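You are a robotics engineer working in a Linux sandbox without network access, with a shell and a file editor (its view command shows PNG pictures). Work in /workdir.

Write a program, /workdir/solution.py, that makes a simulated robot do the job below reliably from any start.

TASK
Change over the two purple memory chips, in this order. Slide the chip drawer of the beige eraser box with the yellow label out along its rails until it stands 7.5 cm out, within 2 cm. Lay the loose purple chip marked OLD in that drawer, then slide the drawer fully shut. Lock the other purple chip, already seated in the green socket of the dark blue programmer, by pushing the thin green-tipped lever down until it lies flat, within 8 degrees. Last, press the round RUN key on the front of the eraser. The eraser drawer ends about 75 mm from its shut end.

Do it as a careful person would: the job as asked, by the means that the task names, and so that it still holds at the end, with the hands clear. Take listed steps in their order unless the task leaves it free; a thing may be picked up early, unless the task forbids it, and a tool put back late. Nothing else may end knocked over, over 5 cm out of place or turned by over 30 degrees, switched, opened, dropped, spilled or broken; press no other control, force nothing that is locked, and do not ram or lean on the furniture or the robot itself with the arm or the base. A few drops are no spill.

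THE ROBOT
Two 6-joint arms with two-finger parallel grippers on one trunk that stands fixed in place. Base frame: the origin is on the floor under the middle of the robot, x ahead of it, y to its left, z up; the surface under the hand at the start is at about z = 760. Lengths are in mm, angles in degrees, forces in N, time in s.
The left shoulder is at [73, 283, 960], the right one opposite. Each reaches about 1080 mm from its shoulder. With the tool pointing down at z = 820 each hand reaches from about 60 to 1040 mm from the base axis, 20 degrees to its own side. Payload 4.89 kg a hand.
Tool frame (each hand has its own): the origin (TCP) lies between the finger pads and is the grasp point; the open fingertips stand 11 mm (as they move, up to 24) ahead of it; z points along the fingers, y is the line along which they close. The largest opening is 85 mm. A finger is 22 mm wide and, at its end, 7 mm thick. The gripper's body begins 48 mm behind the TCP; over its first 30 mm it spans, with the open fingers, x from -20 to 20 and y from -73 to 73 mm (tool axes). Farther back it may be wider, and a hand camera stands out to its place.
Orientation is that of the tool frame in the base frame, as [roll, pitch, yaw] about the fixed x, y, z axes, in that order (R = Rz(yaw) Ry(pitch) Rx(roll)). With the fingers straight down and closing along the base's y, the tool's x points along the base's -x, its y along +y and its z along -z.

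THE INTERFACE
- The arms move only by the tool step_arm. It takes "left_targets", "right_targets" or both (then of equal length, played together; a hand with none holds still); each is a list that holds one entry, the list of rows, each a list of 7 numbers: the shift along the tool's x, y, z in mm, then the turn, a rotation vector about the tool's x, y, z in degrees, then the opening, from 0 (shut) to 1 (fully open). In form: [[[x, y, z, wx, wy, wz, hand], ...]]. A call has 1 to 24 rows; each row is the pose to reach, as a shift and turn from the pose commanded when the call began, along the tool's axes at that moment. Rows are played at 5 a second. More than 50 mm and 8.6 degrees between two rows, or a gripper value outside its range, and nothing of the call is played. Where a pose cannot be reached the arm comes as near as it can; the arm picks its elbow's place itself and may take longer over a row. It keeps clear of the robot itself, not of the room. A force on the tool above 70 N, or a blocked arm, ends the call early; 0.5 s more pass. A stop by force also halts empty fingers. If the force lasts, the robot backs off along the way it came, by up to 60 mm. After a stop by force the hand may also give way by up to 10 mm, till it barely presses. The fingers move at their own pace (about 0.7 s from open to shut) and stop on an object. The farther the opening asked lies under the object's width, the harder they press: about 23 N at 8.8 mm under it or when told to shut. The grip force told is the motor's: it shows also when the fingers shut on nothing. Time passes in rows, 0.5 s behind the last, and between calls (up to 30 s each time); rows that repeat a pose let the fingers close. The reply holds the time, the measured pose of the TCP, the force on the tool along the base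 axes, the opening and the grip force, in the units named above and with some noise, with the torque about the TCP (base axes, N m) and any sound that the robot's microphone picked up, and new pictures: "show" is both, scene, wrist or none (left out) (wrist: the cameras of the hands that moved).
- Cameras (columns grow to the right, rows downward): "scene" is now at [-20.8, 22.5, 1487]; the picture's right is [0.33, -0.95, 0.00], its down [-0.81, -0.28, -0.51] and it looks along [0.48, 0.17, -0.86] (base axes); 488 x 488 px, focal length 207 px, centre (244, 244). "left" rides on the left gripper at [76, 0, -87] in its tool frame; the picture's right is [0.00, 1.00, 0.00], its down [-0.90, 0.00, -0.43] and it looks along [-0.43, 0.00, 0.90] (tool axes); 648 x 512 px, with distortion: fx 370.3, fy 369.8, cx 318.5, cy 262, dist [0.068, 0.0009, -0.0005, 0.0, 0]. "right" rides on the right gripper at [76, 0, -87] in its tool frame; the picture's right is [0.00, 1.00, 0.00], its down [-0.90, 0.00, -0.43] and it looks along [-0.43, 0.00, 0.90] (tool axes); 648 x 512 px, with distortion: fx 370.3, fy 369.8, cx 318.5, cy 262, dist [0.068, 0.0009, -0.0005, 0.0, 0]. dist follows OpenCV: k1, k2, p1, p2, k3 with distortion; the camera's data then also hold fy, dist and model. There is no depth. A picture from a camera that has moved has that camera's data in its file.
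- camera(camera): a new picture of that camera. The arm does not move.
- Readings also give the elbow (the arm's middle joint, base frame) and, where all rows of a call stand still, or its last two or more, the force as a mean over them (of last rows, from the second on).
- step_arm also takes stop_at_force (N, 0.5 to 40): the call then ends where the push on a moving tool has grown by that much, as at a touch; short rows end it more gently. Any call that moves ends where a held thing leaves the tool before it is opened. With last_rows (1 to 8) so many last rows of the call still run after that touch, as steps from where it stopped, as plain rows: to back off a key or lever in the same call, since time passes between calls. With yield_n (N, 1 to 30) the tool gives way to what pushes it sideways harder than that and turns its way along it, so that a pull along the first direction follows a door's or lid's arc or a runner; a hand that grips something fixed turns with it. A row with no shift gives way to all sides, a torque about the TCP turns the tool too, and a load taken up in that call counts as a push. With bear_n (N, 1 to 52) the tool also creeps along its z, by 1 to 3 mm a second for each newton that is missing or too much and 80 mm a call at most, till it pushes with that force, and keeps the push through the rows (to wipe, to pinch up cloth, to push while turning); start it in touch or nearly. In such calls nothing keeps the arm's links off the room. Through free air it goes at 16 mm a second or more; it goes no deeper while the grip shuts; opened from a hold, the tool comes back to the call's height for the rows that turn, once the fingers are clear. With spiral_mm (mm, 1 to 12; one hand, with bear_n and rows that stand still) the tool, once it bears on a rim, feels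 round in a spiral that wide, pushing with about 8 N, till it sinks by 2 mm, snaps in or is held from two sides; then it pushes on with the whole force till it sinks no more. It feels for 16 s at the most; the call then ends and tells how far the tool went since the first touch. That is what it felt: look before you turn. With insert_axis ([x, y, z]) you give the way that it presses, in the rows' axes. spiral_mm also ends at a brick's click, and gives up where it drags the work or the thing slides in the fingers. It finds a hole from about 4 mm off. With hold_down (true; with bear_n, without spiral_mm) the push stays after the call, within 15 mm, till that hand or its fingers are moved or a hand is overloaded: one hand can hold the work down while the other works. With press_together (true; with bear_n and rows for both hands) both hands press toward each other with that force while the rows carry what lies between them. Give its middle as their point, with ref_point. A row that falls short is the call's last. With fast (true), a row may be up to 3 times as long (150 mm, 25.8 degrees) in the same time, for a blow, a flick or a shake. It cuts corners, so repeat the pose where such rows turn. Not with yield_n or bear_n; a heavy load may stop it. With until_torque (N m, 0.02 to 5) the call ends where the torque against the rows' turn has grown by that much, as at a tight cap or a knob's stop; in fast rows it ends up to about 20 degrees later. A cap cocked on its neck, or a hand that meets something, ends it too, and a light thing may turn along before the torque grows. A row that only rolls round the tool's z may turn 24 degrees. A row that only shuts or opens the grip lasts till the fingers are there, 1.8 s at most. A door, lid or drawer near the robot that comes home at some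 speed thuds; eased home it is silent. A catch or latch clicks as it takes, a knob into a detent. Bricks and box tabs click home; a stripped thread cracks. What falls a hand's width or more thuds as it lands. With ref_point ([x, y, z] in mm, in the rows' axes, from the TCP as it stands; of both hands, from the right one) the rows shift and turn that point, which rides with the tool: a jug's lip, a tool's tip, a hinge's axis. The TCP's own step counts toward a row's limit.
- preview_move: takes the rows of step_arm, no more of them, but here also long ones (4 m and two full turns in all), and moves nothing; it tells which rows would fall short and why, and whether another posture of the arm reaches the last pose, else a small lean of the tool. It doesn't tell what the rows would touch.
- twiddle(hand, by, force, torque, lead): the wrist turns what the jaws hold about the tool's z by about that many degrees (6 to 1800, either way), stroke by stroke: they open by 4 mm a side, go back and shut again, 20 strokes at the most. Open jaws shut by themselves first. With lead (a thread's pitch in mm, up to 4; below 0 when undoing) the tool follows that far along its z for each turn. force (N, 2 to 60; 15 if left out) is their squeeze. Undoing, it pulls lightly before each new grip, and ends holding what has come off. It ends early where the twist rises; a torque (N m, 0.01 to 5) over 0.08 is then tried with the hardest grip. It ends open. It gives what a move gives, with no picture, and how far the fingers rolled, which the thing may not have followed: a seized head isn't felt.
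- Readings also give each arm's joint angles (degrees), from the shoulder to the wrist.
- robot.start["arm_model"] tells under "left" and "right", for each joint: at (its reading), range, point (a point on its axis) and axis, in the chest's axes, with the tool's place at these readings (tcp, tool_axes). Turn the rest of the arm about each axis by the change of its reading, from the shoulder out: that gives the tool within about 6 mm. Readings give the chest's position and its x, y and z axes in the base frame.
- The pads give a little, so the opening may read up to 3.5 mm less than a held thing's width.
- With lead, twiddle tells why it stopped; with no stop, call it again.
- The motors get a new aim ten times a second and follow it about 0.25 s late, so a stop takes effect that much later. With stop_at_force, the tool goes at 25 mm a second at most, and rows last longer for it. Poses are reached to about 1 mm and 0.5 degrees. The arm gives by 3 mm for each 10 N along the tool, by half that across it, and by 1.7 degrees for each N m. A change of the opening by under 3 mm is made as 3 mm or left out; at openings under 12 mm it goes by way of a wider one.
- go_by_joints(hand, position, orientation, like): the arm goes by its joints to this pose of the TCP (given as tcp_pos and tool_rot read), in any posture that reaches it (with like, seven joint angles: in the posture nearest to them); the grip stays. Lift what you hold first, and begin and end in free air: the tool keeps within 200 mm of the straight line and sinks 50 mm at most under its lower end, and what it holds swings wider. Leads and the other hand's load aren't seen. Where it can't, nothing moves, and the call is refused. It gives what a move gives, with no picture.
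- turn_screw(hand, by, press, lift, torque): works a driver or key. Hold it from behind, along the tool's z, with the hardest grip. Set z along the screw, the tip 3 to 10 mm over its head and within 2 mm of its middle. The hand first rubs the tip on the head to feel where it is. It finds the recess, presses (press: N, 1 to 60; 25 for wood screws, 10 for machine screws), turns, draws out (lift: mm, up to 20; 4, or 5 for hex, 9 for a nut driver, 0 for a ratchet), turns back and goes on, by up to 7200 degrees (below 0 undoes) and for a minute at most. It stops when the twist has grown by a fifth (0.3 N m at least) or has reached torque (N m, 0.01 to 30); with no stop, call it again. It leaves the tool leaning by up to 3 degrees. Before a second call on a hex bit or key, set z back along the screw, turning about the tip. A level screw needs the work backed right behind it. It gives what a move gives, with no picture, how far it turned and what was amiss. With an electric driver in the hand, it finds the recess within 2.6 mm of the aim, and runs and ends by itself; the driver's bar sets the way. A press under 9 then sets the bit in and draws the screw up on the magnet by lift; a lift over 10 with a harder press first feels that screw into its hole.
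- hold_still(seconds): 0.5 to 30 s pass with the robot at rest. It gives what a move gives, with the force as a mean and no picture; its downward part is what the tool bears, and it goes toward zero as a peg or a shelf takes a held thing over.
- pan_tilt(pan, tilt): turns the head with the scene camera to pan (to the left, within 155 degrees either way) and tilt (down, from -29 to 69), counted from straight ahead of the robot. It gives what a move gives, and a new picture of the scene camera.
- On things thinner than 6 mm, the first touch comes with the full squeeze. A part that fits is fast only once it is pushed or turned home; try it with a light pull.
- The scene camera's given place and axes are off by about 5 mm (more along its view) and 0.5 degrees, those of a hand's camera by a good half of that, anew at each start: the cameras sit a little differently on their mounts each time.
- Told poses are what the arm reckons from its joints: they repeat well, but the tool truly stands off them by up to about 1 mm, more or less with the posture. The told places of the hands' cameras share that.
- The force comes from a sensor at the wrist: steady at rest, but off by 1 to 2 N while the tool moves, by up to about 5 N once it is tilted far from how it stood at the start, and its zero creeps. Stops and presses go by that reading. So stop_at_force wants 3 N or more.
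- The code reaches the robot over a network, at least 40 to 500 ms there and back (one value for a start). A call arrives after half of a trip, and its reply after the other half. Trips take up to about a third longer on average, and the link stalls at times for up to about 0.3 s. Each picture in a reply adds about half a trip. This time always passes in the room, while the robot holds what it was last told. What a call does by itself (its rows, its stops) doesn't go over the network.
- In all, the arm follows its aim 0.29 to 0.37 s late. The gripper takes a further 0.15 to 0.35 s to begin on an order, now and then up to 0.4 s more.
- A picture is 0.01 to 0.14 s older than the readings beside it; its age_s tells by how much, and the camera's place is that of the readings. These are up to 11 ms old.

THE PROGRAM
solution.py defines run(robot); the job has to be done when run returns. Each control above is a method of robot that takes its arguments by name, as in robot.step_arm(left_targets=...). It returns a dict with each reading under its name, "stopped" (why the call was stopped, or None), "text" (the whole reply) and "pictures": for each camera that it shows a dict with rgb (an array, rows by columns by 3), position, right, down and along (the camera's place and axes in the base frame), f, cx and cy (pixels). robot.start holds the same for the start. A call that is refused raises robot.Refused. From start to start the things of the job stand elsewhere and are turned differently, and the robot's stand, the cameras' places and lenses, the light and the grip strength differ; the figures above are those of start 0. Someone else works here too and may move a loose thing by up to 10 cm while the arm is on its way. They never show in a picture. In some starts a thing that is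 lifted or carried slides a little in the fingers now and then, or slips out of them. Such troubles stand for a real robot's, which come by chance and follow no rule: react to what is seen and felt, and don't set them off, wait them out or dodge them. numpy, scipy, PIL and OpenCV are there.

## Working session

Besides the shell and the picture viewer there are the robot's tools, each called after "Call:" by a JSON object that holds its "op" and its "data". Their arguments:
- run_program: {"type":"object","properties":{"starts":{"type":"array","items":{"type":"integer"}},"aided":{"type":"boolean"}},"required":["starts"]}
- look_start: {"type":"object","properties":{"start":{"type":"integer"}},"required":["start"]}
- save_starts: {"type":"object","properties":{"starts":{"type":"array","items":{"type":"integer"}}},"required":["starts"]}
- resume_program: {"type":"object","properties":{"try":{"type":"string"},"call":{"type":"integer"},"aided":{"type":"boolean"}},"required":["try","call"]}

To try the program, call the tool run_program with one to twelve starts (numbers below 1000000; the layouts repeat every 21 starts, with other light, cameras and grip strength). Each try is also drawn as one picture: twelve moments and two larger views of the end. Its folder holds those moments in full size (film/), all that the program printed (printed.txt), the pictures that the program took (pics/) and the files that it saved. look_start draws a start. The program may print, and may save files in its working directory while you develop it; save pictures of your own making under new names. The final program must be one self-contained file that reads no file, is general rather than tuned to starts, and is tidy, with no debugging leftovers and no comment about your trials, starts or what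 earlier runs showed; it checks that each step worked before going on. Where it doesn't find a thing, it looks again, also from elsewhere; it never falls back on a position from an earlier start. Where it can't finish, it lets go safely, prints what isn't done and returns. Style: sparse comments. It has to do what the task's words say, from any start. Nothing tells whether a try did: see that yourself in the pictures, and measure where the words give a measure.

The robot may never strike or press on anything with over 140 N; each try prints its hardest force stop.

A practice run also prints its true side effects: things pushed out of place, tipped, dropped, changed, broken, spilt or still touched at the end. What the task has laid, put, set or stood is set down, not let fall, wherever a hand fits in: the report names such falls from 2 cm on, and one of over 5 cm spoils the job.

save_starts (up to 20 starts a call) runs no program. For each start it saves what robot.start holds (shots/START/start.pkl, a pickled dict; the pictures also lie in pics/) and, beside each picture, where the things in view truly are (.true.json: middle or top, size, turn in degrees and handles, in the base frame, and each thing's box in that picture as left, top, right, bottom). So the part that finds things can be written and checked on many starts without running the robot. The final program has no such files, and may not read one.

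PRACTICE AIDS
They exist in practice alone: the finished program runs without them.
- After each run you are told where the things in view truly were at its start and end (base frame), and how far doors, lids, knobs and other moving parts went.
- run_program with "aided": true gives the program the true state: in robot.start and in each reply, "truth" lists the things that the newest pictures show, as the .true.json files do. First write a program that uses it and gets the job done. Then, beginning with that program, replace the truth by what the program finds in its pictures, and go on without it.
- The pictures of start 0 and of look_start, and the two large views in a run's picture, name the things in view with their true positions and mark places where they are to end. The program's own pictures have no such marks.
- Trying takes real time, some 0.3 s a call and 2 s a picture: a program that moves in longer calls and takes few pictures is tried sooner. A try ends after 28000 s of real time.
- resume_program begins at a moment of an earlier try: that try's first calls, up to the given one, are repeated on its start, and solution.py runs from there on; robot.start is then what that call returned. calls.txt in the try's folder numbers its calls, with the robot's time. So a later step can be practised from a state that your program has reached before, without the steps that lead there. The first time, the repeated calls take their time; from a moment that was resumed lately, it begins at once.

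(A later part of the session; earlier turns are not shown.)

```bash
cd /workdir; cat > summ.py <<'E'
import pickle,json,glob
for i in range(21):
    s=pickle.load(open(f'shots/{i}/start.pkl','rb'))
    T={}
    for f in glob.glob(f'shots/{i}/pics/*.true.json'):
        for t in json.load(open(f))['things']: T[t['name']]=t
    print('---',i,'L',s['left_tcp_pos'],s['left_tool_rot'],'R',s['right_tcp_pos'],s['right_tool_rot'],'head',s['head pan, tilt'],'chest',s['chest position'], s['pictures']['scene']['position'], s['pictures']['scene']['f'], s['pictures']['left']['f'],s['pictures']['left']['rgb'].shape)
    for n in T:
        if any(k in n for k in ['eraser','used','lever','lamp arm','run','serial term','chip tray','prog','fresh','new']):
            t=dict(T[n]); t.pop('box',None); t.pop('name'); t.pop('moves',None)
            print('   ',n,t)
    print('    others',[n for n in T if not any(k in n for k in ['eraser','used','lever','lamp arm','run','serial term','chip tray'])])
E
python3 summ.py
```

```text
--- 0 L [458.7, 322.1, 1098.7] [-180.0, 0.0, 179.9] R [543.6, -137.0, 1071.7] [-180.0, 0.1, 180.0] head [19.1, 59.6] chest [-0.0, 0.1, 960.0] [ -20.8   22.5 1487. ] 207.0 370.3 (512, 648, 3)
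    eraser drawer {'centre': [835.0, 130.0, 773.0], 'handles': [[752.0, 130.0, 784.0]], 'axis': [-1.0, 0.0, 0.0], 'now': 30.0, 'shut_open': [0.0, 85.0]}
    used memory chip {'centre': [360.0, -76.0, 763.0], 'size': [16.0, 36.0, 7.0], 'yaw': -66.0, 'tilt': 0, 'foot_top_z': [760.0, 767.0]}
    eraser tray {'top': [820.0, 130.0, 769.0], 'size': [92.0, 68.0], 'yaw': -90.0}
    socket lever {'centre': [605.0, 78.0, 809.0], 'handles': [[602.0, 78.0, 811.0]], 'axis': [0.0, -1.0, 0.0], 'pivot': [623.0, 78.0, 794.0], 'now': 50.0, 'shut_open': [0.0, 88.0]}
    lamp arm {'centre': [603.0, 179.0, 1172.0], 'handles': [[714.0, 87.0, 1290.0]], 'axis': [0.0, 0.0, 1.0], 'pivot': [519.0, 250.0, 820.0], 'now': 50.0, 'shut_open': [0.0, 50.0]}
    chip tray {'centre': [648.0, -140.0, 766.0], 'size': [170.0, 66.0, 12.0], 'yaw': -90.0, 'tilt': 0, 'foot_top_z': [760.0, 772.0]}
    serial terminal {'centre': [794.0, -144.0, 835.0], 'size': [200.0, 132.0, 150.0], 'yaw': -90.0, 'tilt': 0, 'foot_top_z': [760.0, 910.0]}
    others ['green wire reel', 'static memory chip', 'timer chip', 'desk lamp switch', 'write key', 'enter key', 'memory test key', 'blank check key', 'terminal power key']
--- 1 L [475.6, 296.8, 1039.3] [180.0, 0.0, 180.0] R [642.4, -173.8, 1075.4] [180.0, 0.0, -180.0] head [8.8, 44.2] chest [0.0, 0.0, 960.1] [  -2.5   12.9 1507.7] 204.7 370.3 (512, 648, 3)
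    eraser drawer {'centre': [935.0, 80.0, 773.0], 'handles': [[852.0, 80.0, 784.0]], 'axis': [-1.0, 0.0, 0.0], 'now': 30.0, 'shut_open': [0.0, 85.0]}
    used memory chip {'centre': [500.0, -148.0, 763.0], 'size': [16.0, 36.0, 7.0], 'yaw': 125.0, 'tilt': 0, 'foot_top_z': [760.0, 767.0]}
    eraser tray {'top': [920.0, 80.0, 769.0], 'size': [92.0, 68.0], 'yaw': -90.0}
    socket lever {'centre': [705.0, 28.0, 809.0], 'handles': [[702.0, 28.0, 811.0]], 'axis': [0.0, -1.0, 0.0], 'pivot': [723.0, 28.0, 794.0], 'now': 50.0, 'shut_open': [0.0, 88.0]}
    lamp arm {'centre': [703.0, 129.0, 1172.0], 'handles': [[814.0, 37.0, 1290.0]], 'axis': [0.0, 0.0, 1.0], 'pivot': [619.0, 200.0, 820.0], 'now': 50.0, 'shut_open': [0.0, 50.0]}
    chip tray {'centre': [748.0, -190.0, 766.0], 'size': [170.0, 66.0, 12.0], 'yaw': -90.0, 'tilt': 0, 'foot_top_z': [760.0, 772.0]}
    serial terminal {'centre': [894.0, -194.0, 835.0], 'size': [200.0, 132.0, 150.0], 'yaw': -90.0, 'tilt': 0, 'foot_top_z': [760.0, 910.0]}
    others ['desk lamp switch', 'static memory chip', 'write key', 'timer chip', 'blank check key', 'enter key', 'memory test key', 'terminal power key', 'blank memory chip']
--- 2 L [495.6, 262.0, 1102.1] [180.0, 0.0, -180.0] R [629.8, -312.6, 1101.0] [180.0, 0.0, -179.9] head [-9.0, 50.1] chest [0.1, -0.0, 960.0] [  -7.7  -12.4 1499.3] 184.6 370.3 (512, 648, 3)
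    eraser drawer {'centre': [935.0, 30.0, 773.0], 'handles': [[852.0, 30.0, 784.0]], 'axis': [-1.0, 0.0, 0.0], 'now': 30.0, 'shut_open': [0.0, 85.0]}
    used memory chip {'centre': [661.0, -101.0, 763.0], 'size': [16.0, 36.0, 7.0], 'yaw': -31.0, 'tilt': 0, 'foot_top_z': [760.0, 767.0]}
    eraser tray {'top': [920.0, 30.0, 769.0], 'size': [92.0, 68.0], 'yaw': -90.0}
    socket lever {'centre': [705.0, -22.0, 809.0], 'handles': [[702.0, -22.0, 811.0]], 'axis': [0.0, -1.0, 0.0], 'pivot': [723.0, -22.0, 794.0], 'now': 50.0, 'shut_open': [0.0, 88.0]}
    eraser start key {'centre': [909.0, -12.0, 824.0], 'handles': [[906.0, -12.0, 824.0]], 'axis': [1.0, 0.0, 0.0], 'now': -0.0, 'shut_open': [0.0, 2.0]}
    lamp arm {'centre': [703.0, 79.0, 1172.0], 'handles': [[814.0, -13.0, 1290.0]], 'axis': [0.0, 0.0, 1.0], 'pivot': [619.0, 150.0, 820.0], 'now': 50.0, 'shut_open': [0.0, 50.0]}
    chip tray {'centre': [748.0, -240.0, 766.0], 'size': [170.0, 66.0, 12.0], 'yaw': -90.0, 'tilt': 0, 'foot_top_z': [760.0, 772.0]}
    others ['green wire reel', 'yellow wire reel', 'timer chip', 'static memory chip', 'steel tweezers', 'desk lamp switch', 'tweezer leg', 'capture key', 'memory test key']
--- 3 L [449.7, 151.2, 1090.9] [180.0, 0.0, -180.0] R [630.2, -351.9, 1084.9] [180.0, -0.1, -180.0] head [4.3, 32.6] chest [-0.0, -0.1, 960.1] [   6.1    7.  1525.7] 201.7 370.3 (512, 648, 3)
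    eraser drawer {'centre': [885.0, -20.0, 773.0], 'handles': [[802.0, -20.0, 784.0]], 'axis': [-1.0, 0.0, 0.0], 'now': 30.0, 'shut_open': [0.0, 85.0]}
    used memory chip {'centre': [622.0, 37.0, 763.0], 'size': [16.0, 36.0, 7.0], 'yaw': -12.0, 'tilt': 0, 'foot_top_z': [760.0, 767.0]}
    eraser tray {'top': [870.0, -20.0, 769.0], 'size': [92.0, 68.0], 'yaw': -90.0}
    socket lever {'centre': [655.0, -72.0, 809.0], 'handles': [[652.0, -72.0, 811.0]], 'axis': [0.0, -1.0, 0.0], 'pivot': [673.0, -72.0, 794.0], 'now': 50.0, 'shut_open': [0.0, 88.0]}
    eraser start key {'centre': [859.0, -62.0, 824.0], 'handles': [[856.0, -62.0, 824.0]], 'axis': [1.0, 0.0, 0.0], 'now': -0.0, 'shut_open': [0.0, 2.0]}
    lamp arm {'centre': [653.0, 29.0, 1172.0], 'handles': [[764.0, -63.0, 1290.0]], 'axis': [0.0, 0.0, 1.0], 'pivot': [569.0, 100.0, 820.0], 'now': 50.0, 'shut_open': [0.0, 50.0]}
    serial terminal {'centre': [844.0, -294.0, 835.0], 'size': [200.0, 132.0, 150.0], 'yaw': -90.0, 'tilt': 0, 'foot_top_z': [760.0, 910.0]}
    chip tray {'centre': [698.0, -290.0, 766.0], 'size': [170.0, 66.0, 12.0], 'yaw': -90.0, 'tilt': 0, 'foot_top_z': [760.0, 772.0]}
    others ['black wire reel', 'green wire reel', 'timer chip', 'static memory chip', 'desk lamp switch', 'capture key', 'memory test key', 'steel tweezers']
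--- 4 L [522.6, 203.2, 1071.5] [-180.0, 0.0, 180.0] R [532.3, -175.6, 1126.0] [180.0, 0.0, -180.0] head [-4.6, 41.3] chest [-0.1, 0.0, 960.1] [ 5.000e-01 -7.000e+00  1.512e+03] 235.7 370.3 (512, 648, 3)
    eraser drawer {'centre': [935.0, 80.0, 773.0], 'handles': [[852.0, 80.0, 784.0]], 'axis': [-1.0, 0.0, 0.0], 'now': 30.0, 'shut_open': [0.0, 85.0]}
    used memory chip {'centre': [483.0, -144.0, 763.0], 'size': [16.0, 36.0, 7.0], 'yaw': -134.0, 'tilt': 0, 'foot_top_z': [760.0, 767.0]}
    eraser tray {'top': [920.0, 80.0, 769.0], 'size': [92.0, 68.0], 'yaw': -90.0}
    socket lever {'centre': [705.0, 28.0, 809.0], 'handles': [[702.0, 28.0, 811.0]], 'axis': [0.0, -1.0, 0.0], 'pivot': [723.0, 28.0, 794.0], 'now': 50.0, 'shut_open': [0.0, 88.0]}
    eraser start key {'centre': [909.0, 38.0, 824.0], 'handles': [[906.0, 38.0, 824.0]], 'axis': [1.0, 0.0, 0.0], 'now': -0.0, 'shut_open': [0.0, 2.0]}
    lamp arm {'centre': [703.0, 129.0, 1172.0], 'handles': [[814.0, 37.0, 1290.0]], 'axis': [0.0, 0.0, 1.0], 'pivot': [619.0, 200.0, 820.0], 'now': 50.0, 'shut_open': [0.0, 50.0]}
    chip tray {'centre': [748.0, -190.0, 766.0], 'size': [170.0, 66.0, 12.0], 'yaw': -90.0, 'tilt': 0, 'foot_top_z': [760.0, 772.0]}
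    chip programmer {'centre': [745.0, -10.0, 779.0], 'size': [100.0, 90.0, 39.0], 'yaw': -90.0, 'tilt': 0, 'foot_top_z': [760.0, 799.0]}
    others ['black wire reel', 'desk lamp switch', 'green wire reel', 'blank memory chip', 'write key', 'static memory chip', 'timer chip', 'blank check key', 'chip programmer']
--- 5 L [511.8, 228.6, 1062.8] [-180.0, 0.0, -180.0] R [632.7, -294.1, 1033.7] [-180.0, 0.0, 180.0] head [-14.1, 39.4] chest [0.0, 0.1, 959.9] [-5.0000e-01 -2.1300e+01  1.5149e+03] 212.4 370.3 (512, 648, 3)
    eraser drawer {'centre': [935.0, -20.0, 773.0], 'handles': [[852.0, -20.0, 784.0]], 'axis': [-1.0, 0.0, 0.0], 'now': 30.0, 'shut_open': [0.0, 85.0]}
    used memory chip {'centre': [606.0, -271.0, 763.0], 'size': [16.0, 36.0, 7.0], 'yaw': 149.0, 'tilt': 0, 'foot_top_z': [760.0, 767.0]}
    eraser tray {'top': [920.0, -20.0, 769.0], 'size': [92.0, 68.0], 'yaw': -90.0}
    socket lever {'centre': [705.0, -72.0, 809.0], 'handles': [[702.0, -72.0, 811.0]], 'axis': [0.0, -1.0, 0.0], 'pivot': [723.0, -72.0, 794.0], 'now': 50.0, 'shut_open': [0.0, 88.0]}
    chip tray {'centre': [748.0, -290.0, 766.0], 'size': [170.0, 66.0, 12.0], 'yaw': -90.0, 'tilt': 0, 'foot_top_z': [760.0, 772.0]}
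    lamp arm {'centre': [703.0, 29.0, 1172.0], 'handles': [[814.0, -63.0, 1290.0]], 'axis': [0.0, 0.0, 1.0], 'pivot': [619.0, 100.0, 820.0], 'now': 50.0, 'shut_open': [0.0, 50.0]}
    others ['black wire reel', 'green wire reel', 'static memory chip', 'timer chip', 'write key', 'memory test key', 'enter key', 'blank check key', 'steel tweezers', 'yellow wire reel']
--- 6 L [536.1, 258.2, 1114.0] [180.0, 0.0, -180.0] R [635.7, -325.1, 1049.6] [-179.9, -0.1, -180.0] head [10.3, 52.4] chest [0.1, -0.1, 960.1] [ -10.4   13.7 1496.2] 183.1 370.3 (512, 648, 3)
    eraser drawer {'centre': [935.0, 30.0, 773.0], 'handles': [[852.0, 30.0, 784.0]], 'axis': [-1.0, 0.0, 0.0], 'now': 30.0, 'shut_open': [0.0, 85.0]}
    used memory chip {'centre': [539.0, -148.0, 763.0], 'size': [16.0, 36.0, 7.0], 'yaw': -106.0, 'tilt': 0, 'foot_top_z': [760.0, 767.0]}
    eraser tray {'top': [920.0, 30.0, 769.0], 'size': [92.0, 68.0], 'yaw': -90.0}
    socket lever {'centre': [705.0, -22.0, 809.0], 'handles': [[702.0, -22.0, 811.0]], 'axis': [0.0, -1.0, 0.0], 'pivot': [723.0, -22.0, 794.0], 'now': 50.0, 'shut_open': [0.0, 88.0]}
    eraser start key {'centre': [909.0, -12.0, 824.0], 'handles': [[906.0, -12.0, 824.0]], 'axis': [1.0, 0.0, 0.0], 'now': -0.0, 'shut_open': [0.0, 2.0]}
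    lamp arm {'centre': [703.0, 79.0, 1172.0], 'handles': [[814.0, -13.0, 1290.0]], 'axis': [0.0, 0.0, 1.0], 'pivot': [619.0, 150.0, 820.0], 'now': 50.0, 'shut_open': [0.0, 50.0]}
    chip tray {'centre': [748.0, -240.0, 766.0], 'size': [170.0, 66.0, 12.0], 'yaw': -90.0, 'tilt': 0, 'foot_top_z': [760.0, 772.0]}
    others ['black wire reel', 'green wire reel', 'timer chip', 'static memory chip', 'steel tweezers', 'tweezer leg', 'capture key', 'dock cable', 'memory test key']
--- 7 L [503.2, 246.6, 1058.8] [180.0, 0.0, 180.0] R [603.8, -245.0, 1089.3] [180.0, 0.0, 180.0] head [-9.8, 53.6] chest [-0.1, -0.1, 959.8] [ -11.5  -12.8 1494.5] 232.1 370.3 (512, 648, 3)
    eraser drawer {'centre': [885.0, 80.0, 773.0], 'handles': [[802.0, 80.0, 784.0]], 'axis': [-1.0, 0.0, 0.0], 'now': 30.0, 'shut_open': [0.0, 85.0]}
    used memory chip {'centre': [552.0, -156.0, 763.0], 'size': [16.0, 36.0, 7.0], 'yaw': -30.0, 'tilt': 0, 'foot_top_z': [760.0, 767.0]}
    eraser tray {'top': [870.0, 80.0, 769.0], 'size': [92.0, 68.0], 'yaw': -90.0}
    socket lever {'centre': [655.0, 28.0, 809.0], 'handles': [[652.0, 28.0, 811.0]], 'axis': [0.0, -1.0, 0.0], 'pivot': [673.0, 28.0, 794.0], 'now': 50.0, 'shut_open': [0.0, 88.0]}
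    eraser start key {'centre': [859.0, 38.0, 824.0], 'handles': [[856.0, 38.0, 824.0]], 'axis': [1.0, 0.0, 0.0], 'now': -0.0, 'shut_open': [0.0, 2.0]}
    lamp arm {'centre': [653.0, 129.0, 1172.0], 'handles': [[764.0, 37.0, 1290.0]], 'axis': [0.0, 0.0, 1.0], 'pivot': [569.0, 200.0, 820.0], 'now': 50.0, 'shut_open': [0.0, 50.0]}
    chip tray {'centre': [698.0, -190.0, 766.0], 'size': [170.0, 66.0, 12.0], 'yaw': -90.0, 'tilt': 0, 'foot_top_z': [760.0, 772.0]}
    serial terminal {'centre': [844.0, -194.0, 835.0], 'size': [200.0, 132.0, 150.0], 'yaw': -90.0, 'tilt': 0, 'foot_top_z': [760.0, 910.0]}
    others ['desk lamp switch', 'green wire reel', 'timer chip', 'static memory chip', 'steel tweezers', 'capture key', 'memory test key', 'tweezer leg']
--- 8 L [532.8, 275.4, 1036.5] [180.0, 0.0, 180.0] R [604.4, -315.1, 1095.9] [-180.0, 0.0, 179.9] head [-3.6, 40.0] chest [-0.1, 0.0, 959.9] [ 1.500e+00 -5.600e+00  1.514e+03] 247.9 370.3 (512, 648, 3)
    eraser drawer {'centre': [935.0, 30.0, 773.0], 'handles': [[852.0, 30.0, 784.0]], 'axis': [-1.0, 0.0, 0.0], 'now': 30.0, 'shut_open': [0.0, 85.0]}
    used memory chip {'centre': [561.0, -189.0, 763.0], 'size': [16.0, 36.0, 7.0], 'yaw': -140.0, 'tilt': 0, 'foot_top_z': [760.0, 767.0]}
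    eraser tray {'top': [920.0, 30.0, 769.0], 'size': [92.0, 68.0], 'yaw': -90.0}
    socket lever {'centre': [705.0, -22.0, 809.0], 'handles': [[702.0, -22.0, 811.0]], 'axis': [0.0, -1.0, 0.0], 'pivot': [723.0, -22.0, 794.0], 'now': 50.0, 'shut_open': [0.0, 88.0]}
    eraser start key {'centre': [909.0, -12.0, 824.0], 'handles': [[906.0, -12.0, 824.0]], 'axis': [1.0, 0.0, 0.0], 'now': -0.0, 'shut_open': [0.0, 2.0]}
    lamp arm {'centre': [703.0, 79.0, 1172.0], 'handles': [[814.0, -13.0, 1290.0]], 'axis': [0.0, 0.0, 1.0], 'pivot': [619.0, 150.0, 820.0], 'now': 50.0, 'shut_open': [0.0, 50.0]}
    chip tray {'centre': [748.0, -240.0, 766.0], 'size': [170.0, 66.0, 12.0], 'yaw': -90.0, 'tilt': 0, 'foot_top_z': [760.0, 772.0]}
    others ['black wire reel', 'green wire reel', 'desk lamp switch', 'yellow wire reel', 'timer chip', 'static memory chip', 'steel tweezers', 'tweezer leg', 'red wire reel']
--- 9 L [566.3, 221.2, 1047.4] [-180.0, 0.0, 180.0] R [641.5, -211.4, 1036.8] [-180.0, 0.0, 179.9] head [9.4, 41.5] chest [0.0, 0.0, 959.9] [-5.0000e-01  1.4200e+01  1.5117e+03] 192.1 370.3 (512, 648, 3)
    eraser drawer {'centre': [935.0, 30.0, 773.0], 'handles': [[852.0, 30.0, 784.0]], 'axis': [-1.0, 0.0, 0.0], 'now': 30.0, 'shut_open': [0.0, 85.0]}
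    used memory chip {'centre': [446.0, 18.0, 763.0], 'size': [16.0, 36.0, 7.0], 'yaw': 124.0, 'tilt': 0, 'foot_top_z': [760.0, 767.0]}
    eraser tray {'top': [920.0, 30.0, 769.0], 'size': [92.0, 68.0], 'yaw': -90.0}
    socket lever {'centre': [705.0, -22.0, 809.0], 'handles': [[702.0, -22.0, 811.0]], 'axis': [0.0, -1.0, 0.0], 'pivot': [723.0, -22.0, 794.0], 'now': 50.0, 'shut_open': [0.0, 88.0]}
    lamp arm {'centre': [703.0, 79.0, 1172.0], 'handles': [[814.0, -13.0, 1290.0]], 'axis': [0.0, 0.0, 1.0], 'pivot': [619.0, 150.0, 820.0], 'now': 50.0, 'shut_open': [0.0, 50.0]}
    chip tray {'centre': [748.0, -240.0, 766.0], 'size': [170.0, 66.0, 12.0], 'yaw': -90.0, 'tilt': 0, 'foot_top_z': [760.0, 772.0]}
    others ['black wire reel', 'green wire reel', 'desk lamp switch', 'write key', 'static memory chip', 'blank check key', 'timer chip', 'enter key', 'blank memory chip', 'terminal power key']
--- 10 L [502.8, 248.0, 1076.9] [180.0, -0.2, -179.8] R [602.8, -275.3, 1125.6] [-179.9, 0.0, 179.9] head [9.4, 39.8] chest [0.0, -0.0, 960.0] [6.0000e-01 1.4500e+01 1.5142e+03] 228.3 370.3 (512, 648, 3)
    eraser drawer {'centre': [935.0, 30.0, 773.0], 'handles': [[852.0, 30.0, 784.0]], 'axis': [-1.0, 0.0, 0.0], 'now': 30.0, 'shut_open': [0.0, 85.0]}
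    used memory chip {'centre': [626.0, 68.0, 763.0], 'size': [16.0, 36.0, 7.0], 'yaw': -157.0, 'tilt': 0, 'foot_top_z': [760.0, 767.0]}
    eraser tray {'top': [920.0, 30.0, 769.0], 'size': [92.0, 68.0], 'yaw': -90.0}
    socket lever {'centre': [705.0, -22.0, 809.0], 'handles': [[702.0, -22.0, 811.0]], 'axis': [0.0, -1.0, 0.0], 'pivot': [723.0, -22.0, 794.0], 'now': 50.0, 'shut_open': [0.0, 88.0]}
    lamp arm {'centre': [703.0, 79.0, 1172.0], 'handles': [[814.0, -13.0, 1290.0]], 'axis': [0.0, 0.0, 1.0], 'pivot': [619.0, 150.0, 820.0], 'now': 50.0, 'shut_open': [0.0, 50.0]}
    chip tray {'centre': [748.0, -240.0, 766.0], 'size': [170.0, 66.0, 12.0], 'yaw': -90.0, 'tilt': 0, 'foot_top_z': [760.0, 772.0]}
    others ['black wire reel', 'green wire reel', 'desk lamp switch', 'yellow wire reel', 'static memory chip', 'timer chip', 'lamp shade', 'steel tweezers', 'write key', 'memory test key']
--- 11 L [484.7, 281.7, 1077.2] [-180.0, 0.0, 180.0] R [549.2, -113.8, 1119.9] [-180.0, 0.0, 179.9] head [16.8, 35.2] chest [0.0, -0.1, 960.1] [9.0000e-01 2.6300e+01 1.5214e+03] 209.8 370.3 (512, 648, 3)
    eraser drawer {'centre': [935.0, 80.0, 773.0], 'handles': [[852.0, 80.0, 784.0]], 'axis': [-1.0, 0.0, 0.0], 'now': 30.0, 'shut_open': [0.0, 85.0]}
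    used memory chip {'centre': [541.0, 62.0, 763.0], 'size': [16.0, 36.0, 7.0], 'yaw': -23.0, 'tilt': 0, 'foot_top_z': [760.0, 767.0]}
    eraser tray {'top': [920.0, 80.0, 769.0], 'size': [92.0, 68.0], 'yaw': -90.0}
    socket lever {'centre': [705.0, 28.0, 809.0], 'handles': [[702.0, 28.0, 811.0]], 'axis': [0.0, -1.0, 0.0], 'pivot': [723.0, 28.0, 794.0], 'now': 50.0, 'shut_open': [0.0, 88.0]}
    eraser start key {'centre': [909.0, 38.0, 824.0], 'handles': [[906.0, 38.0, 824.0]], 'axis': [1.0, 0.0, 0.0], 'now': -0.0, 'shut_open': [0.0, 2.0]}
    lamp arm {'centre': [703.0, 129.0, 1172.0], 'handles': [[814.0, 37.0, 1290.0]], 'axis': [0.0, 0.0, 1.0], 'pivot': [619.0, 200.0, 820.0], 'now': 50.0, 'shut_open': [0.0, 50.0]}
    chip programmer {'centre': [745.0, -10.0, 779.0], 'size': [100.0, 90.0, 39.0], 'yaw': -90.0, 'tilt': 0, 'foot_top_z': [760.0, 799.0]}
    chip tray {'centre': [748.0, -190.0, 766.0], 'size': [170.0, 66.0, 12.0], 'yaw': -90.0, 'tilt': 0, 'foot_top_z': [760.0, 772.0]}
    others ['green wire reel', 'desk lamp switch', 'yellow wire reel', 'write key', 'blank memory chip', 'blank check key', 'chip programmer', 'static memory chip', 'timer chip']
--- 12 L [439.6, 177.2, 1075.6] [179.9, -0.1, 179.8] R [519.5, -209.4, 1070.1] [179.9, 0.0, 180.0] head [-11.9, 49.0] chest [0.0, -0.1, 959.9] [  -7.4  -16.5 1500.8] 208.4 370.3 (512, 648, 3)
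    eraser drawer {'centre': [885.0, -20.0, 773.0], 'handles': [[802.0, -20.0, 784.0]], 'axis': [-1.0, 0.0, 0.0], 'now': 30.0, 'shut_open': [0.0, 85.0]}
    used memory chip {'centre': [590.0, -193.0, 763.0], 'size': [16.0, 36.0, 7.0], 'yaw': -72.0, 'tilt': 0, 'foot_top_z': [760.0, 767.0]}
    eraser tray {'top': [870.0, -20.0, 769.0], 'size': [92.0, 68.0], 'yaw': -90.0}
    socket lever {'centre': [655.0, -72.0, 809.0], 'handles': [[652.0, -72.0, 811.0]], 'axis': [0.0, -1.0, 0.0], 'pivot': [673.0, -72.0, 794.0], 'now': 50.0, 'shut_open': [0.0, 88.0]}
    eraser start key {'centre': [859.0, -62.0, 824.0], 'handles': [[856.0, -62.0, 824.0]], 'axis': [1.0, 0.0, 0.0], 'now': -0.0, 'shut_open': [0.0, 2.0]}
    lamp arm {'centre': [653.0, 29.0, 1172.0], 'handles': [[764.0, -63.0, 1290.0]], 'axis': [0.0, 0.0, 1.0], 'pivot': [569.0, 100.0, 820.0], 'now': 50.0, 'shut_open': [0.0, 50.0]}
    chip programmer {'centre': [695.0, -110.0, 779.0], 'size': [100.0, 90.0, 39.0], 'yaw': -90.0, 'tilt': 0, 'foot_top_z': [760.0, 799.0]}
    chip tray {'centre': [698.0, -290.0, 766.0], 'size': [170.0, 66.0, 12.0], 'yaw': -90.0, 'tilt': 0, 'foot_top_z': [760.0, 772.0]}
    others ['black wire reel', 'green wire reel', 'write key', 'desk lamp switch', 'blank memory chip', 'blank check key', 'chip programmer', 'static memory chip', 'yellow wire reel']
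--- 13 L [499.6, 254.6, 1039.2] [180.0, 0.0, -180.0] R [521.2, -206.7, 1128.9] [-180.0, 0.1, 179.9] head [6.4, 34.0] chest [-0.1, -0.1, 959.8] [   5.    10.2 1523.4] 205.5 370.3 (512, 648, 3)
    eraser drawer {'centre': [935.0, 30.0, 773.0], 'handles': [[852.0, 30.0, 784.0]], 'axis': [-1.0, 0.0, 0.0], 'now': 30.0, 'shut_open': [0.0, 85.0]}
    used memory chip {'centre': [626.0, -66.0, 763.0], 'size': [16.0, 36.0, 7.0], 'yaw': 70.0, 'tilt': 0, 'foot_top_z': [760.0, 767.0]}
    eraser tray {'top': [920.0, 30.0, 769.0], 'size': [92.0, 68.0], 'yaw': -90.0}
    socket lever {'centre': [705.0, -22.0, 809.0], 'handles': [[702.0, -22.0, 811.0]], 'axis': [0.0, -1.0, 0.0], 'pivot': [723.0, -22.0, 794.0], 'now': 50.0, 'shut_open': [0.0, 88.0]}
    eraser start key {'centre': [909.0, -12.0, 824.0], 'handles': [[906.0, -12.0, 824.0]], 'axis': [1.0, 0.0, 0.0], 'now': -0.0, 'shut_open': [0.0, 2.0]}
    lamp arm {'centre': [703.0, 79.0, 1172.0], 'handles': [[814.0, -13.0, 1290.0]], 'axis': [0.0, 0.0, 1.0], 'pivot': [619.0, 150.0, 820.0], 'now': 50.0, 'shut_open': [0.0, 50.0]}
    chip tray {'centre': [748.0, -240.0, 766.0], 'size': [170.0, 66.0, 12.0], 'yaw': -90.0, 'tilt': 0, 'foot_top_z': [760.0, 772.0]}
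    chip programmer {'centre': [745.0, -60.0, 779.0], 'size': [100.0, 90.0, 39.0], 'yaw': -90.0, 'tilt': 0, 'foot_top_z': [760.0, 799.0]}
    others ['desk lamp switch', 'red wire reel', 'write key', 'static memory chip', 'blank check key', 'blank memory chip', 'timer chip', 'chip programmer']
--- 14 L [481.9, 286.4, 1045.5] [-180.0, 0.0, 180.0] R [561.0, -257.2, 1091.7] [180.0, 0.1, -180.0] head [6.4, 42.7] chest [-0.1, -0.0, 960.0] [-8.00e-01  9.50e+00  1.51e+03] 205.9 370.3 (512, 648, 3)
    eraser drawer {'centre': [885.0, 80.0, 773.0], 'handles': [[802.0, 80.0, 784.0]], 'axis': [-1.0, 0.0, 0.0], 'now': 30.0, 'shut_open': [0.0, 85.0]}
    used memory chip {'centre': [493.0, -188.0, 763.0], 'size': [16.0, 36.0, 7.0], 'yaw': -67.0, 'tilt': 0, 'foot_top_z': [760.0, 767.0]}
    eraser tray {'top': [870.0, 80.0, 769.0], 'size': [92.0, 68.0], 'yaw': -90.0}
    socket lever {'centre': [655.0, 28.0, 809.0], 'handles': [[652.0, 28.0, 811.0]], 'axis': [0.0, -1.0, 0.0], 'pivot': [673.0, 28.0, 794.0], 'now': 50.0, 'shut_open': [0.0, 88.0]}
    eraser start key {'centre': [859.0, 38.0, 824.0], 'handles': [[856.0, 38.0, 824.0]], 'axis': [1.0, 0.0, 0.0], 'now': -0.0, 'shut_open': [0.0, 2.0]}
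    lamp arm {'centre': [653.0, 129.0, 1172.0], 'handles': [[764.0, 37.0, 1290.0]], 'axis': [0.0, 0.0, 1.0], 'pivot': [569.0, 200.0, 820.0], 'now': 50.0, 'shut_open': [0.0, 50.0]}
    chip tray {'centre': [698.0, -190.0, 766.0], 'size': [170.0, 66.0, 12.0], 'yaw': -90.0, 'tilt': 0, 'foot_top_z': [760.0, 772.0]}
    others ['green wire reel', 'desk lamp switch', 'yellow wire reel', 'timer chip', 'static memory chip', 'steel tweezers', 'tweezer leg', 'capture key', 'memory test key']
--- 15 L [521.3, 206.1, 1083.3] [-180.0, 0.0, -180.0] R [673.3, -363.3, 1090.2] [-179.8, 0.1, -180.0] head [10.3, 45.9] chest [0.0, -0.1, 960.0] [  -4.3   14.8 1505.2] 237.7 370.3 (512, 648, 3)
    eraser drawer {'centre': [935.0, -20.0, 773.0], 'handles': [[852.0, -20.0, 784.0]], 'axis': [-1.0, 0.0, 0.0], 'now': 30.0, 'shut_open': [0.0, 85.0]}
    used memory chip {'centre': [666.0, -93.0, 763.0], 'size': [16.0, 36.0, 7.0], 'yaw': 45.0, 'tilt': 0, 'foot_top_z': [760.0, 767.0]}
    eraser tray {'top': [920.0, -20.0, 769.0], 'size': [92.0, 68.0], 'yaw': -90.0}
    socket lever {'centre': [705.0, -72.0, 809.0], 'handles': [[702.0, -72.0, 811.0]], 'axis': [0.0, -1.0, 0.0], 'pivot': [723.0, -72.0, 794.0], 'now': 50.0, 'shut_open': [0.0, 88.0]}
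    eraser start key {'centre': [909.0, -62.0, 824.0], 'handles': [[906.0, -62.0, 824.0]], 'axis': [1.0, 0.0, 0.0], 'now': -0.0, 'shut_open': [0.0, 2.0]}
    lamp arm {'centre': [703.0, 29.0, 1172.0], 'handles': [[814.0, -63.0, 1290.0]], 'axis': [0.0, 0.0, 1.0], 'pivot': [619.0, 100.0, 820.0], 'now': 50.0, 'shut_open': [0.0, 50.0]}
    others ['black wire reel', 'green wire reel', 'timer chip', 'static memory chip', 'desk lamp switch', 'yellow wire reel', 'capture key', 'steel tweezers', 'memory test key', 'tweezer leg']
--- 16 L [487.0, 278.0, 1065.4] [-180.0, 0.0, -180.0] R [526.0, -192.8, 1122.1] [179.9, 0.1, 179.9] head [-12.8, 39.8] chest [-0.2, 0.2, 960.0] [-3.0000e-01 -1.9500e+01  1.5144e+03] 211.0 370.3 (512, 648, 3)
    eraser drawer {'centre': [935.0, 30.0, 773.0], 'handles': [[852.0, 30.0, 784.0]], 'axis': [-1.0, 0.0, 0.0], 'now': 30.0, 'shut_open': [0.0, 85.0]}
    used memory chip {'centre': [613.0, 65.0, 763.0], 'size': [16.0, 36.0, 7.0], 'yaw': -59.0, 'tilt': 0, 'foot_top_z': [760.0, 767.0]}
    eraser tray {'top': [920.0, 30.0, 769.0], 'size': [92.0, 68.0], 'yaw': -90.0}
    socket lever {'centre': [705.0, -22.0, 809.0], 'handles': [[702.0, -22.0, 811.0]], 'axis': [0.0, -1.0, 0.0], 'pivot': [723.0, -22.0, 794.0], 'now': 50.0, 'shut_open': [0.0, 88.0]}
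    eraser start key {'centre': [909.0, -12.0, 824.0], 'handles': [[906.0, -12.0, 824.0]], 'axis': [1.0, 0.0, 0.0], 'now': -0.0, 'shut_open': [0.0, 2.0]}
    lamp arm {'centre': [703.0, 79.0, 1172.0], 'handles': [[814.0, -13.0, 1290.0]], 'axis': [0.0, 0.0, 1.0], 'pivot': [619.0, 150.0, 820.0], 'now': 50.0, 'shut_open': [0.0, 50.0]}
    chip tray {'centre': [748.0, -240.0, 766.0], 'size': [170.0, 66.0, 12.0], 'yaw': -90.0, 'tilt': 0, 'foot_top_z': [760.0, 772.0]}
    others ['green wire reel', 'yellow wire reel', 'desk lamp switch', 'red wire reel', 'write key', 'blank check key', 'blank memory chip', 'static memory chip', 'timer chip']
--- 17 L [498.0, 257.2, 1095.7] [-180.0, -0.1, -180.0] R [682.0, -270.7, 1053.4] [180.0, 0.0, -180.0] head [-13.8, 50.5] chest [-0.3, -0.1, 960.2] [  -9.5  -18.8 1498.6] 231.2 370.3 (512, 648, 3)
    eraser drawer {'centre': [985.0, 30.0, 773.0], 'handles': [[902.0, 30.0, 784.0]], 'axis': [-1.0, 0.0, 0.0], 'now': 30.0, 'shut_open': [0.0, 85.0]}
    used memory chip {'centre': [613.0, -79.0, 763.0], 'size': [16.0, 36.0, 7.0], 'yaw': 148.0, 'tilt': 0, 'foot_top_z': [760.0, 767.0]}
    eraser tray {'top': [970.0, 30.0, 769.0], 'size': [92.0, 68.0], 'yaw': -90.0}
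    socket lever {'centre': [755.0, -22.0, 809.0], 'handles': [[752.0, -22.0, 811.0]], 'axis': [0.0, -1.0, 0.0], 'pivot': [773.0, -22.0, 794.0], 'now': 50.0, 'shut_open': [0.0, 88.0]}
    eraser start key {'centre': [959.0, -12.0, 824.0], 'handles': [[956.0, -12.0, 824.0]], 'axis': [1.0, 0.0, 0.0], 'now': -0.0, 'shut_open': [0.0, 2.0]}
    chip tray {'centre': [798.0, -240.0, 766.0], 'size': [170.0, 66.0, 12.0], 'yaw': -90.0, 'tilt': 0, 'foot_top_z': [760.0, 772.0]}
    lamp arm {'centre': [753.0, 79.0, 1172.0], 'handles': [[864.0, -13.0, 1290.0]], 'axis': [0.0, 0.0, 1.0], 'pivot': [669.0, 150.0, 820.0], 'now': 50.0, 'shut_open': [0.0, 50.0]}
    others ['green wire reel', 'static memory chip', 'timer chip', 'steel tweezers', 'memory test key', 'tweezer leg', 'capture key', 'enter key', 'write key']
--- 18 L [464.7, 312.3, 1100.4] [-179.9, 0.1, 180.0] R [546.3, -124.7, 1092.4] [179.9, 0.1, 179.9] head [6.5, 42.3] chest [0.2, -0.0, 959.9] [-5.0000e-01  9.7000e+00  1.5105e+03] 193.6 370.3 (512, 648, 3)
    eraser drawer {'centre': [885.0, 80.0, 773.0], 'handles': [[802.0, 80.0, 784.0]], 'axis': [-1.0, 0.0, 0.0], 'now': 30.0, 'shut_open': [0.0, 85.0]}
    used memory chip {'centre': [564.0, -19.0, 763.0], 'size': [16.0, 36.0, 7.0], 'yaw': -3.0, 'tilt': 0, 'foot_top_z': [760.0, 767.0]}
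    eraser tray {'top': [870.0, 80.0, 769.0], 'size': [92.0, 68.0], 'yaw': -90.0}
    socket lever {'centre': [655.0, 28.0, 809.0], 'handles': [[652.0, 28.0, 811.0]], 'axis': [0.0, -1.0, 0.0], 'pivot': [673.0, 28.0, 794.0], 'now': 50.0, 'shut_open': [0.0, 88.0]}
    eraser start key {'centre': [859.0, 38.0, 824.0], 'handles': [[856.0, 38.0, 824.0]], 'axis': [1.0, 0.0, 0.0], 'now': -0.0, 'shut_open': [0.0, 2.0]}
    lamp arm {'centre': [653.0, 129.0, 1172.0], 'handles': [[764.0, 37.0, 1290.0]], 'axis': [0.0, 0.0, 1.0], 'pivot': [569.0, 200.0, 820.0], 'now': 50.0, 'shut_open': [0.0, 50.0]}
    chip tray {'centre': [698.0, -190.0, 766.0], 'size': [170.0, 66.0, 12.0], 'yaw': -90.0, 'tilt': 0, 'foot_top_z': [760.0, 772.0]}
    chip programmer {'centre': [695.0, -10.0, 779.0], 'size': [100.0, 90.0, 39.0], 'yaw': -90.0, 'tilt': 0, 'foot_top_z': [760.0, 799.0]}
    others ['green wire reel', 'yellow wire reel', 'write key', 'blank check key', 'desk lamp switch', 'blank memory chip', 'static memory chip', 'chip programmer', 'timer chip']
--- 19 L [458.6, 322.4, 1102.4] [180.0, 0.1, -180.0] R [546.7, -123.6, 1032.6] [-180.0, 0.0, 180.0] head [-9.5, 53.5] chest [-0.0, 0.2, 959.9] [ -11.3  -12.5 1494.6] 192.5 370.3 (512, 648, 3)
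    eraser drawer {'centre': [885.0, 80.0, 773.0], 'handles': [[802.0, 80.0, 784.0]], 'axis': [-1.0, 0.0, 0.0], 'now': 30.0, 'shut_open': [0.0, 85.0]}
    used memory chip {'centre': [501.0, 130.0, 763.0], 'size': [16.0, 36.0, 7.0], 'yaw': 102.0, 'tilt': 0, 'foot_top_z': [760.0, 767.0]}
    eraser tray {'top': [870.0, 80.0, 769.0], 'size': [92.0, 68.0], 'yaw': -90.0}
    socket lever {'centre': [655.0, 28.0, 809.0], 'handles': [[652.0, 28.0, 811.0]], 'axis': [0.0, -1.0, 0.0], 'pivot': [673.0, 28.0, 794.0], 'now': 50.0, 'shut_open': [0.0, 88.0]}
    eraser start key {'centre': [859.0, 38.0, 824.0], 'handles': [[856.0, 38.0, 824.0]], 'axis': [1.0, 0.0, 0.0], 'now': -0.0, 'shut_open': [0.0, 2.0]}
    lamp arm {'centre': [653.0, 129.0, 1172.0], 'handles': [[764.0, 37.0, 1290.0]], 'axis': [0.0, 0.0, 1.0], 'pivot': [569.0, 200.0, 820.0], 'now': 50.0, 'shut_open': [0.0, 50.0]}
    chip tray {'centre': [698.0, -190.0, 766.0], 'size': [170.0, 66.0, 12.0], 'yaw': -90.0, 'tilt': 0, 'foot_top_z': [760.0, 772.0]}
    chip programmer {'centre': [695.0, -10.0, 779.0], 'size': [100.0, 90.0, 39.0], 'yaw': -90.0, 'tilt': 0, 'foot_top_z': [760.0, 799.0]}
    others ['green wire reel', 'write key', 'blank check key', 'blank memory chip', 'static memory chip', 'chip programmer', 'timer chip', 'yellow wire reel', 'terminal power key']
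--- 20 L [425.2, 210.0, 1076.5] [179.9, -0.1, -179.9] R [553.9, -86.3, 1067.1] [179.9, 0.0, -180.0] head [3.2, 47.8] chest [0.0, -0.1, 960.0] [  -4.8    4.6 1502.5] 246.5 370.3 (512, 648, 3)
    eraser drawer {'centre': [835.0, 130.0, 773.0], 'handles': [[752.0, 130.0, 784.0]], 'axis': [-1.0, 0.0, 0.0], 'now': 30.0, 'shut_open': [0.0, 85.0]}
    used memory chip {'centre': [579.0, -87.0, 763.0], 'size': [16.0, 36.0, 7.0], 'yaw': 103.0, 'tilt': 0, 'foot_top_z': [760.0, 767.0]}
    eraser tray {'top': [820.0, 130.0, 769.0], 'size': [92.0, 68.0], 'yaw': -90.0}
    socket lever {'centre': [605.0, 78.0, 809.0], 'handles': [[602.0, 78.0, 811.0]], 'axis': [0.0, -1.0, 0.0], 'pivot': [623.0, 78.0, 794.0], 'now': 50.0, 'shut_open': [0.0, 88.0]}
    eraser start key {'centre': [809.0, 88.0, 824.0], 'handles': [[806.0, 88.0, 824.0]], 'axis': [1.0, 0.0, 0.0], 'now': -0.0, 'shut_open': [0.0, 2.0]}
    lamp arm {'centre': [603.0, 179.0, 1172.0], 'handles': [[714.0, 87.0, 1290.0]], 'axis': [0.0, 0.0, 1.0], 'pivot': [519.0, 250.0, 820.0], 'now': 50.0, 'shut_open': [0.0, 50.0]}
    chip tray {'centre': [648.0, -140.0, 766.0], 'size': [170.0, 66.0, 12.0], 'yaw': -90.0, 'tilt': 0, 'foot_top_z': [760.0, 772.0]}
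    chip programmer {'centre': [645.0, 40.0, 779.0], 'size': [100.0, 90.0, 39.0], 'yaw': -90.0, 'tilt': 0, 'foot_top_z': [760.0, 799.0]}
    others ['desk lamp switch', 'write key', 'blank check key', 'blank memory chip', 'static memory chip', 'terminal power key', 'enter key', 'chip programmer', 'timer chip']
```

```bash
cd /workdir; mkdir -p v; python3 -c "
import pickle,cv2,numpy as np
for g in range(4):
    ims=[]
    for i in range(g*6,g*6+6):
        if i>20: ims.append(np.zeros((620,620,3),np.uint8)); continue
        s=pickle.load(open(f'shots/{i}/start.pkl','rb'))
        im=cv2.resize(s['pictures']['scene']['rgb'][:,:,::-1],(620,620),interpolation=cv2.INTER_CUBIC).copy()
        cv2.putText(im,str(i),(10,30),0,1,(0,255,0),2)
        ims.append(im)
    cv2.imwrite(f'v/scenes{g}.png',np.vstack([np.hstack(ims[:3]),np.hstack(ims[3:])]))
"
```

```text
(no output)
```

View /workdir/v/scenes0.png

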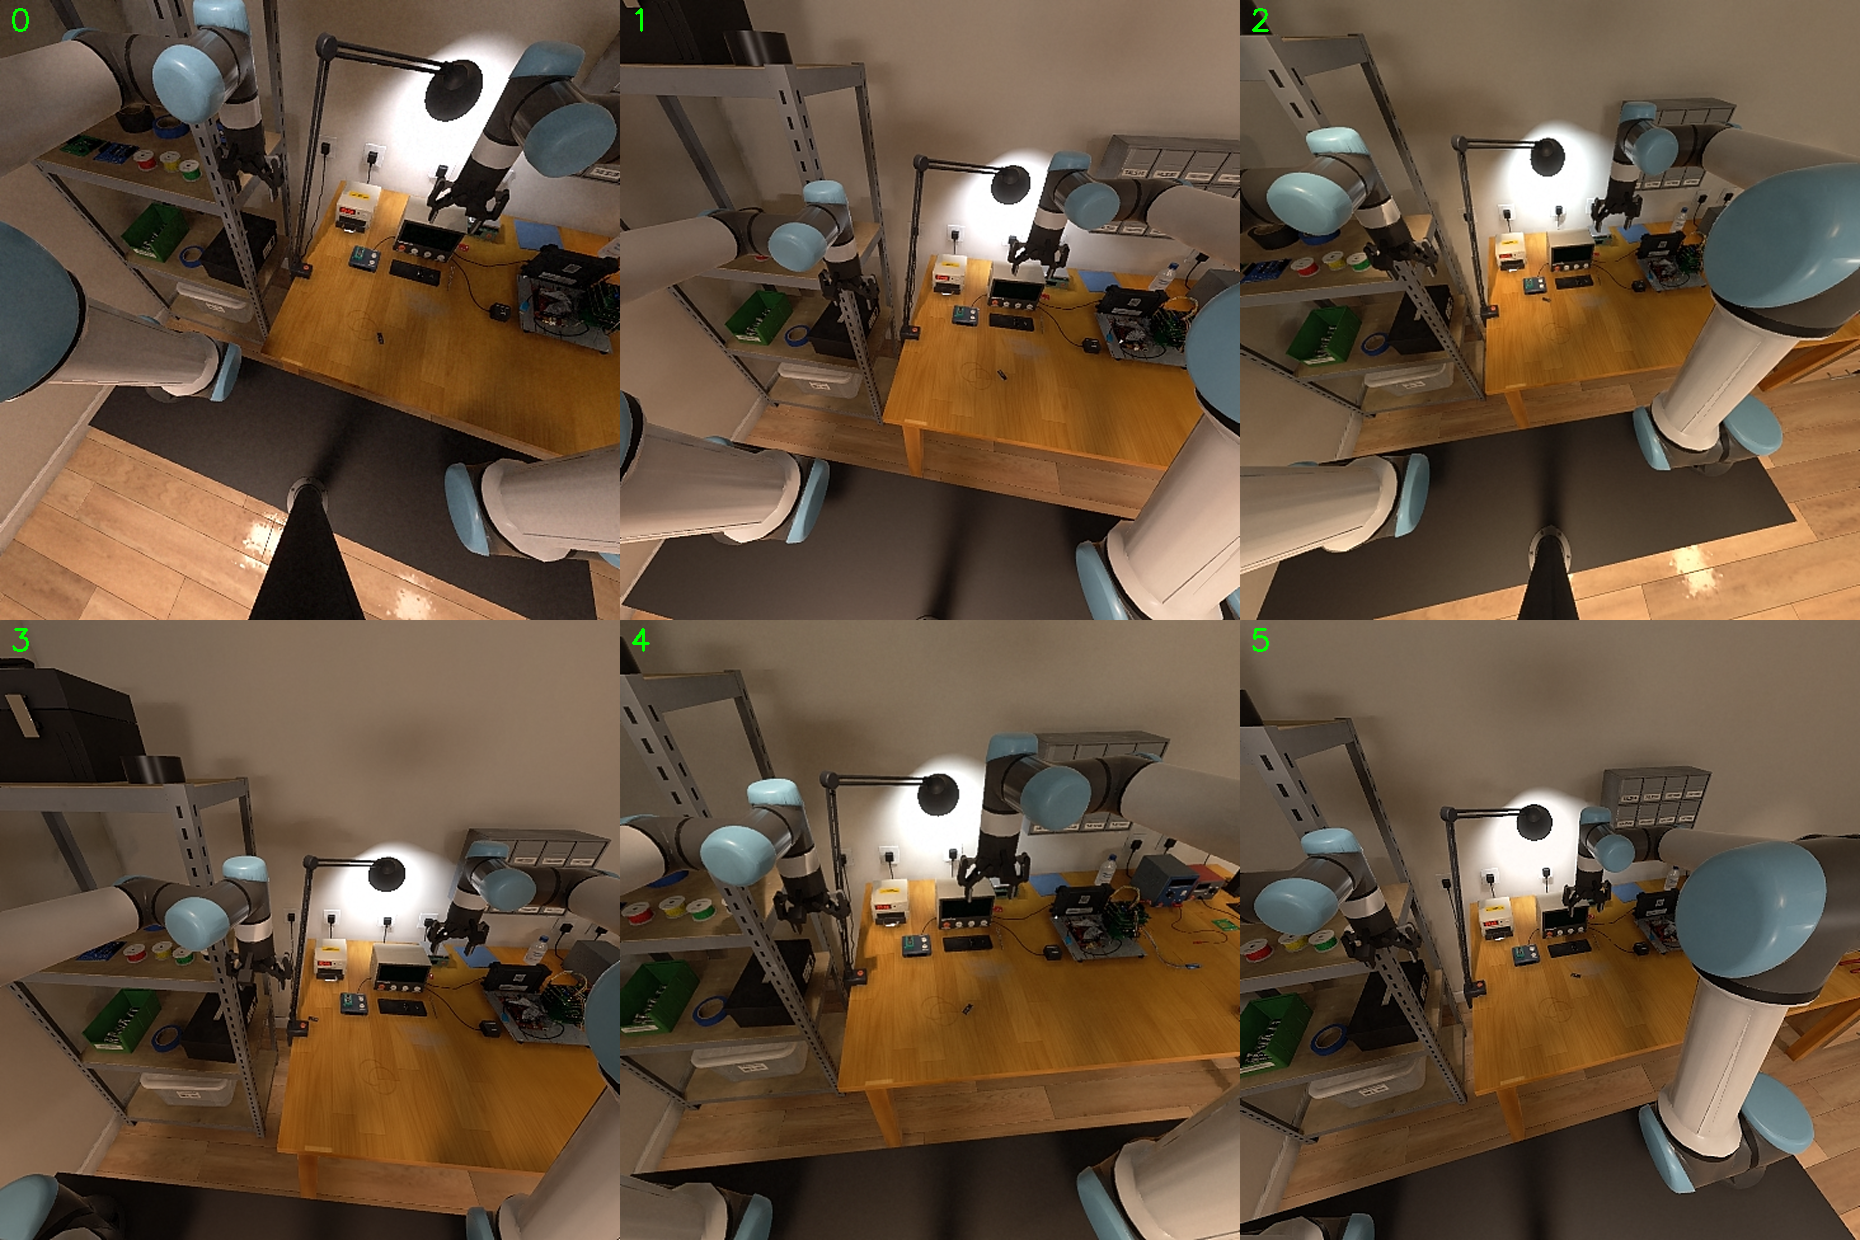

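```bash
cd /workdir; python3 -c "
import pickle,cv2,numpy as np
ims=[]
for i in [1,11,18,19,20,13]:
    s=pickle.load(open(f'shots/{i}/start.pkl','rb'))
    im=s['pictures']['right']['rgb'][::-1,::-1,::-1].copy()
    cv2.putText(im,str(i),(10,30),0,1,(0,255,0),2)
    ims.append(im)
cv2.imwrite(f'v/w.png',np.vstack([np.hstack(ims[:3]),np.hstack(ims[3:])]))
"
```

```text
(no output)
```

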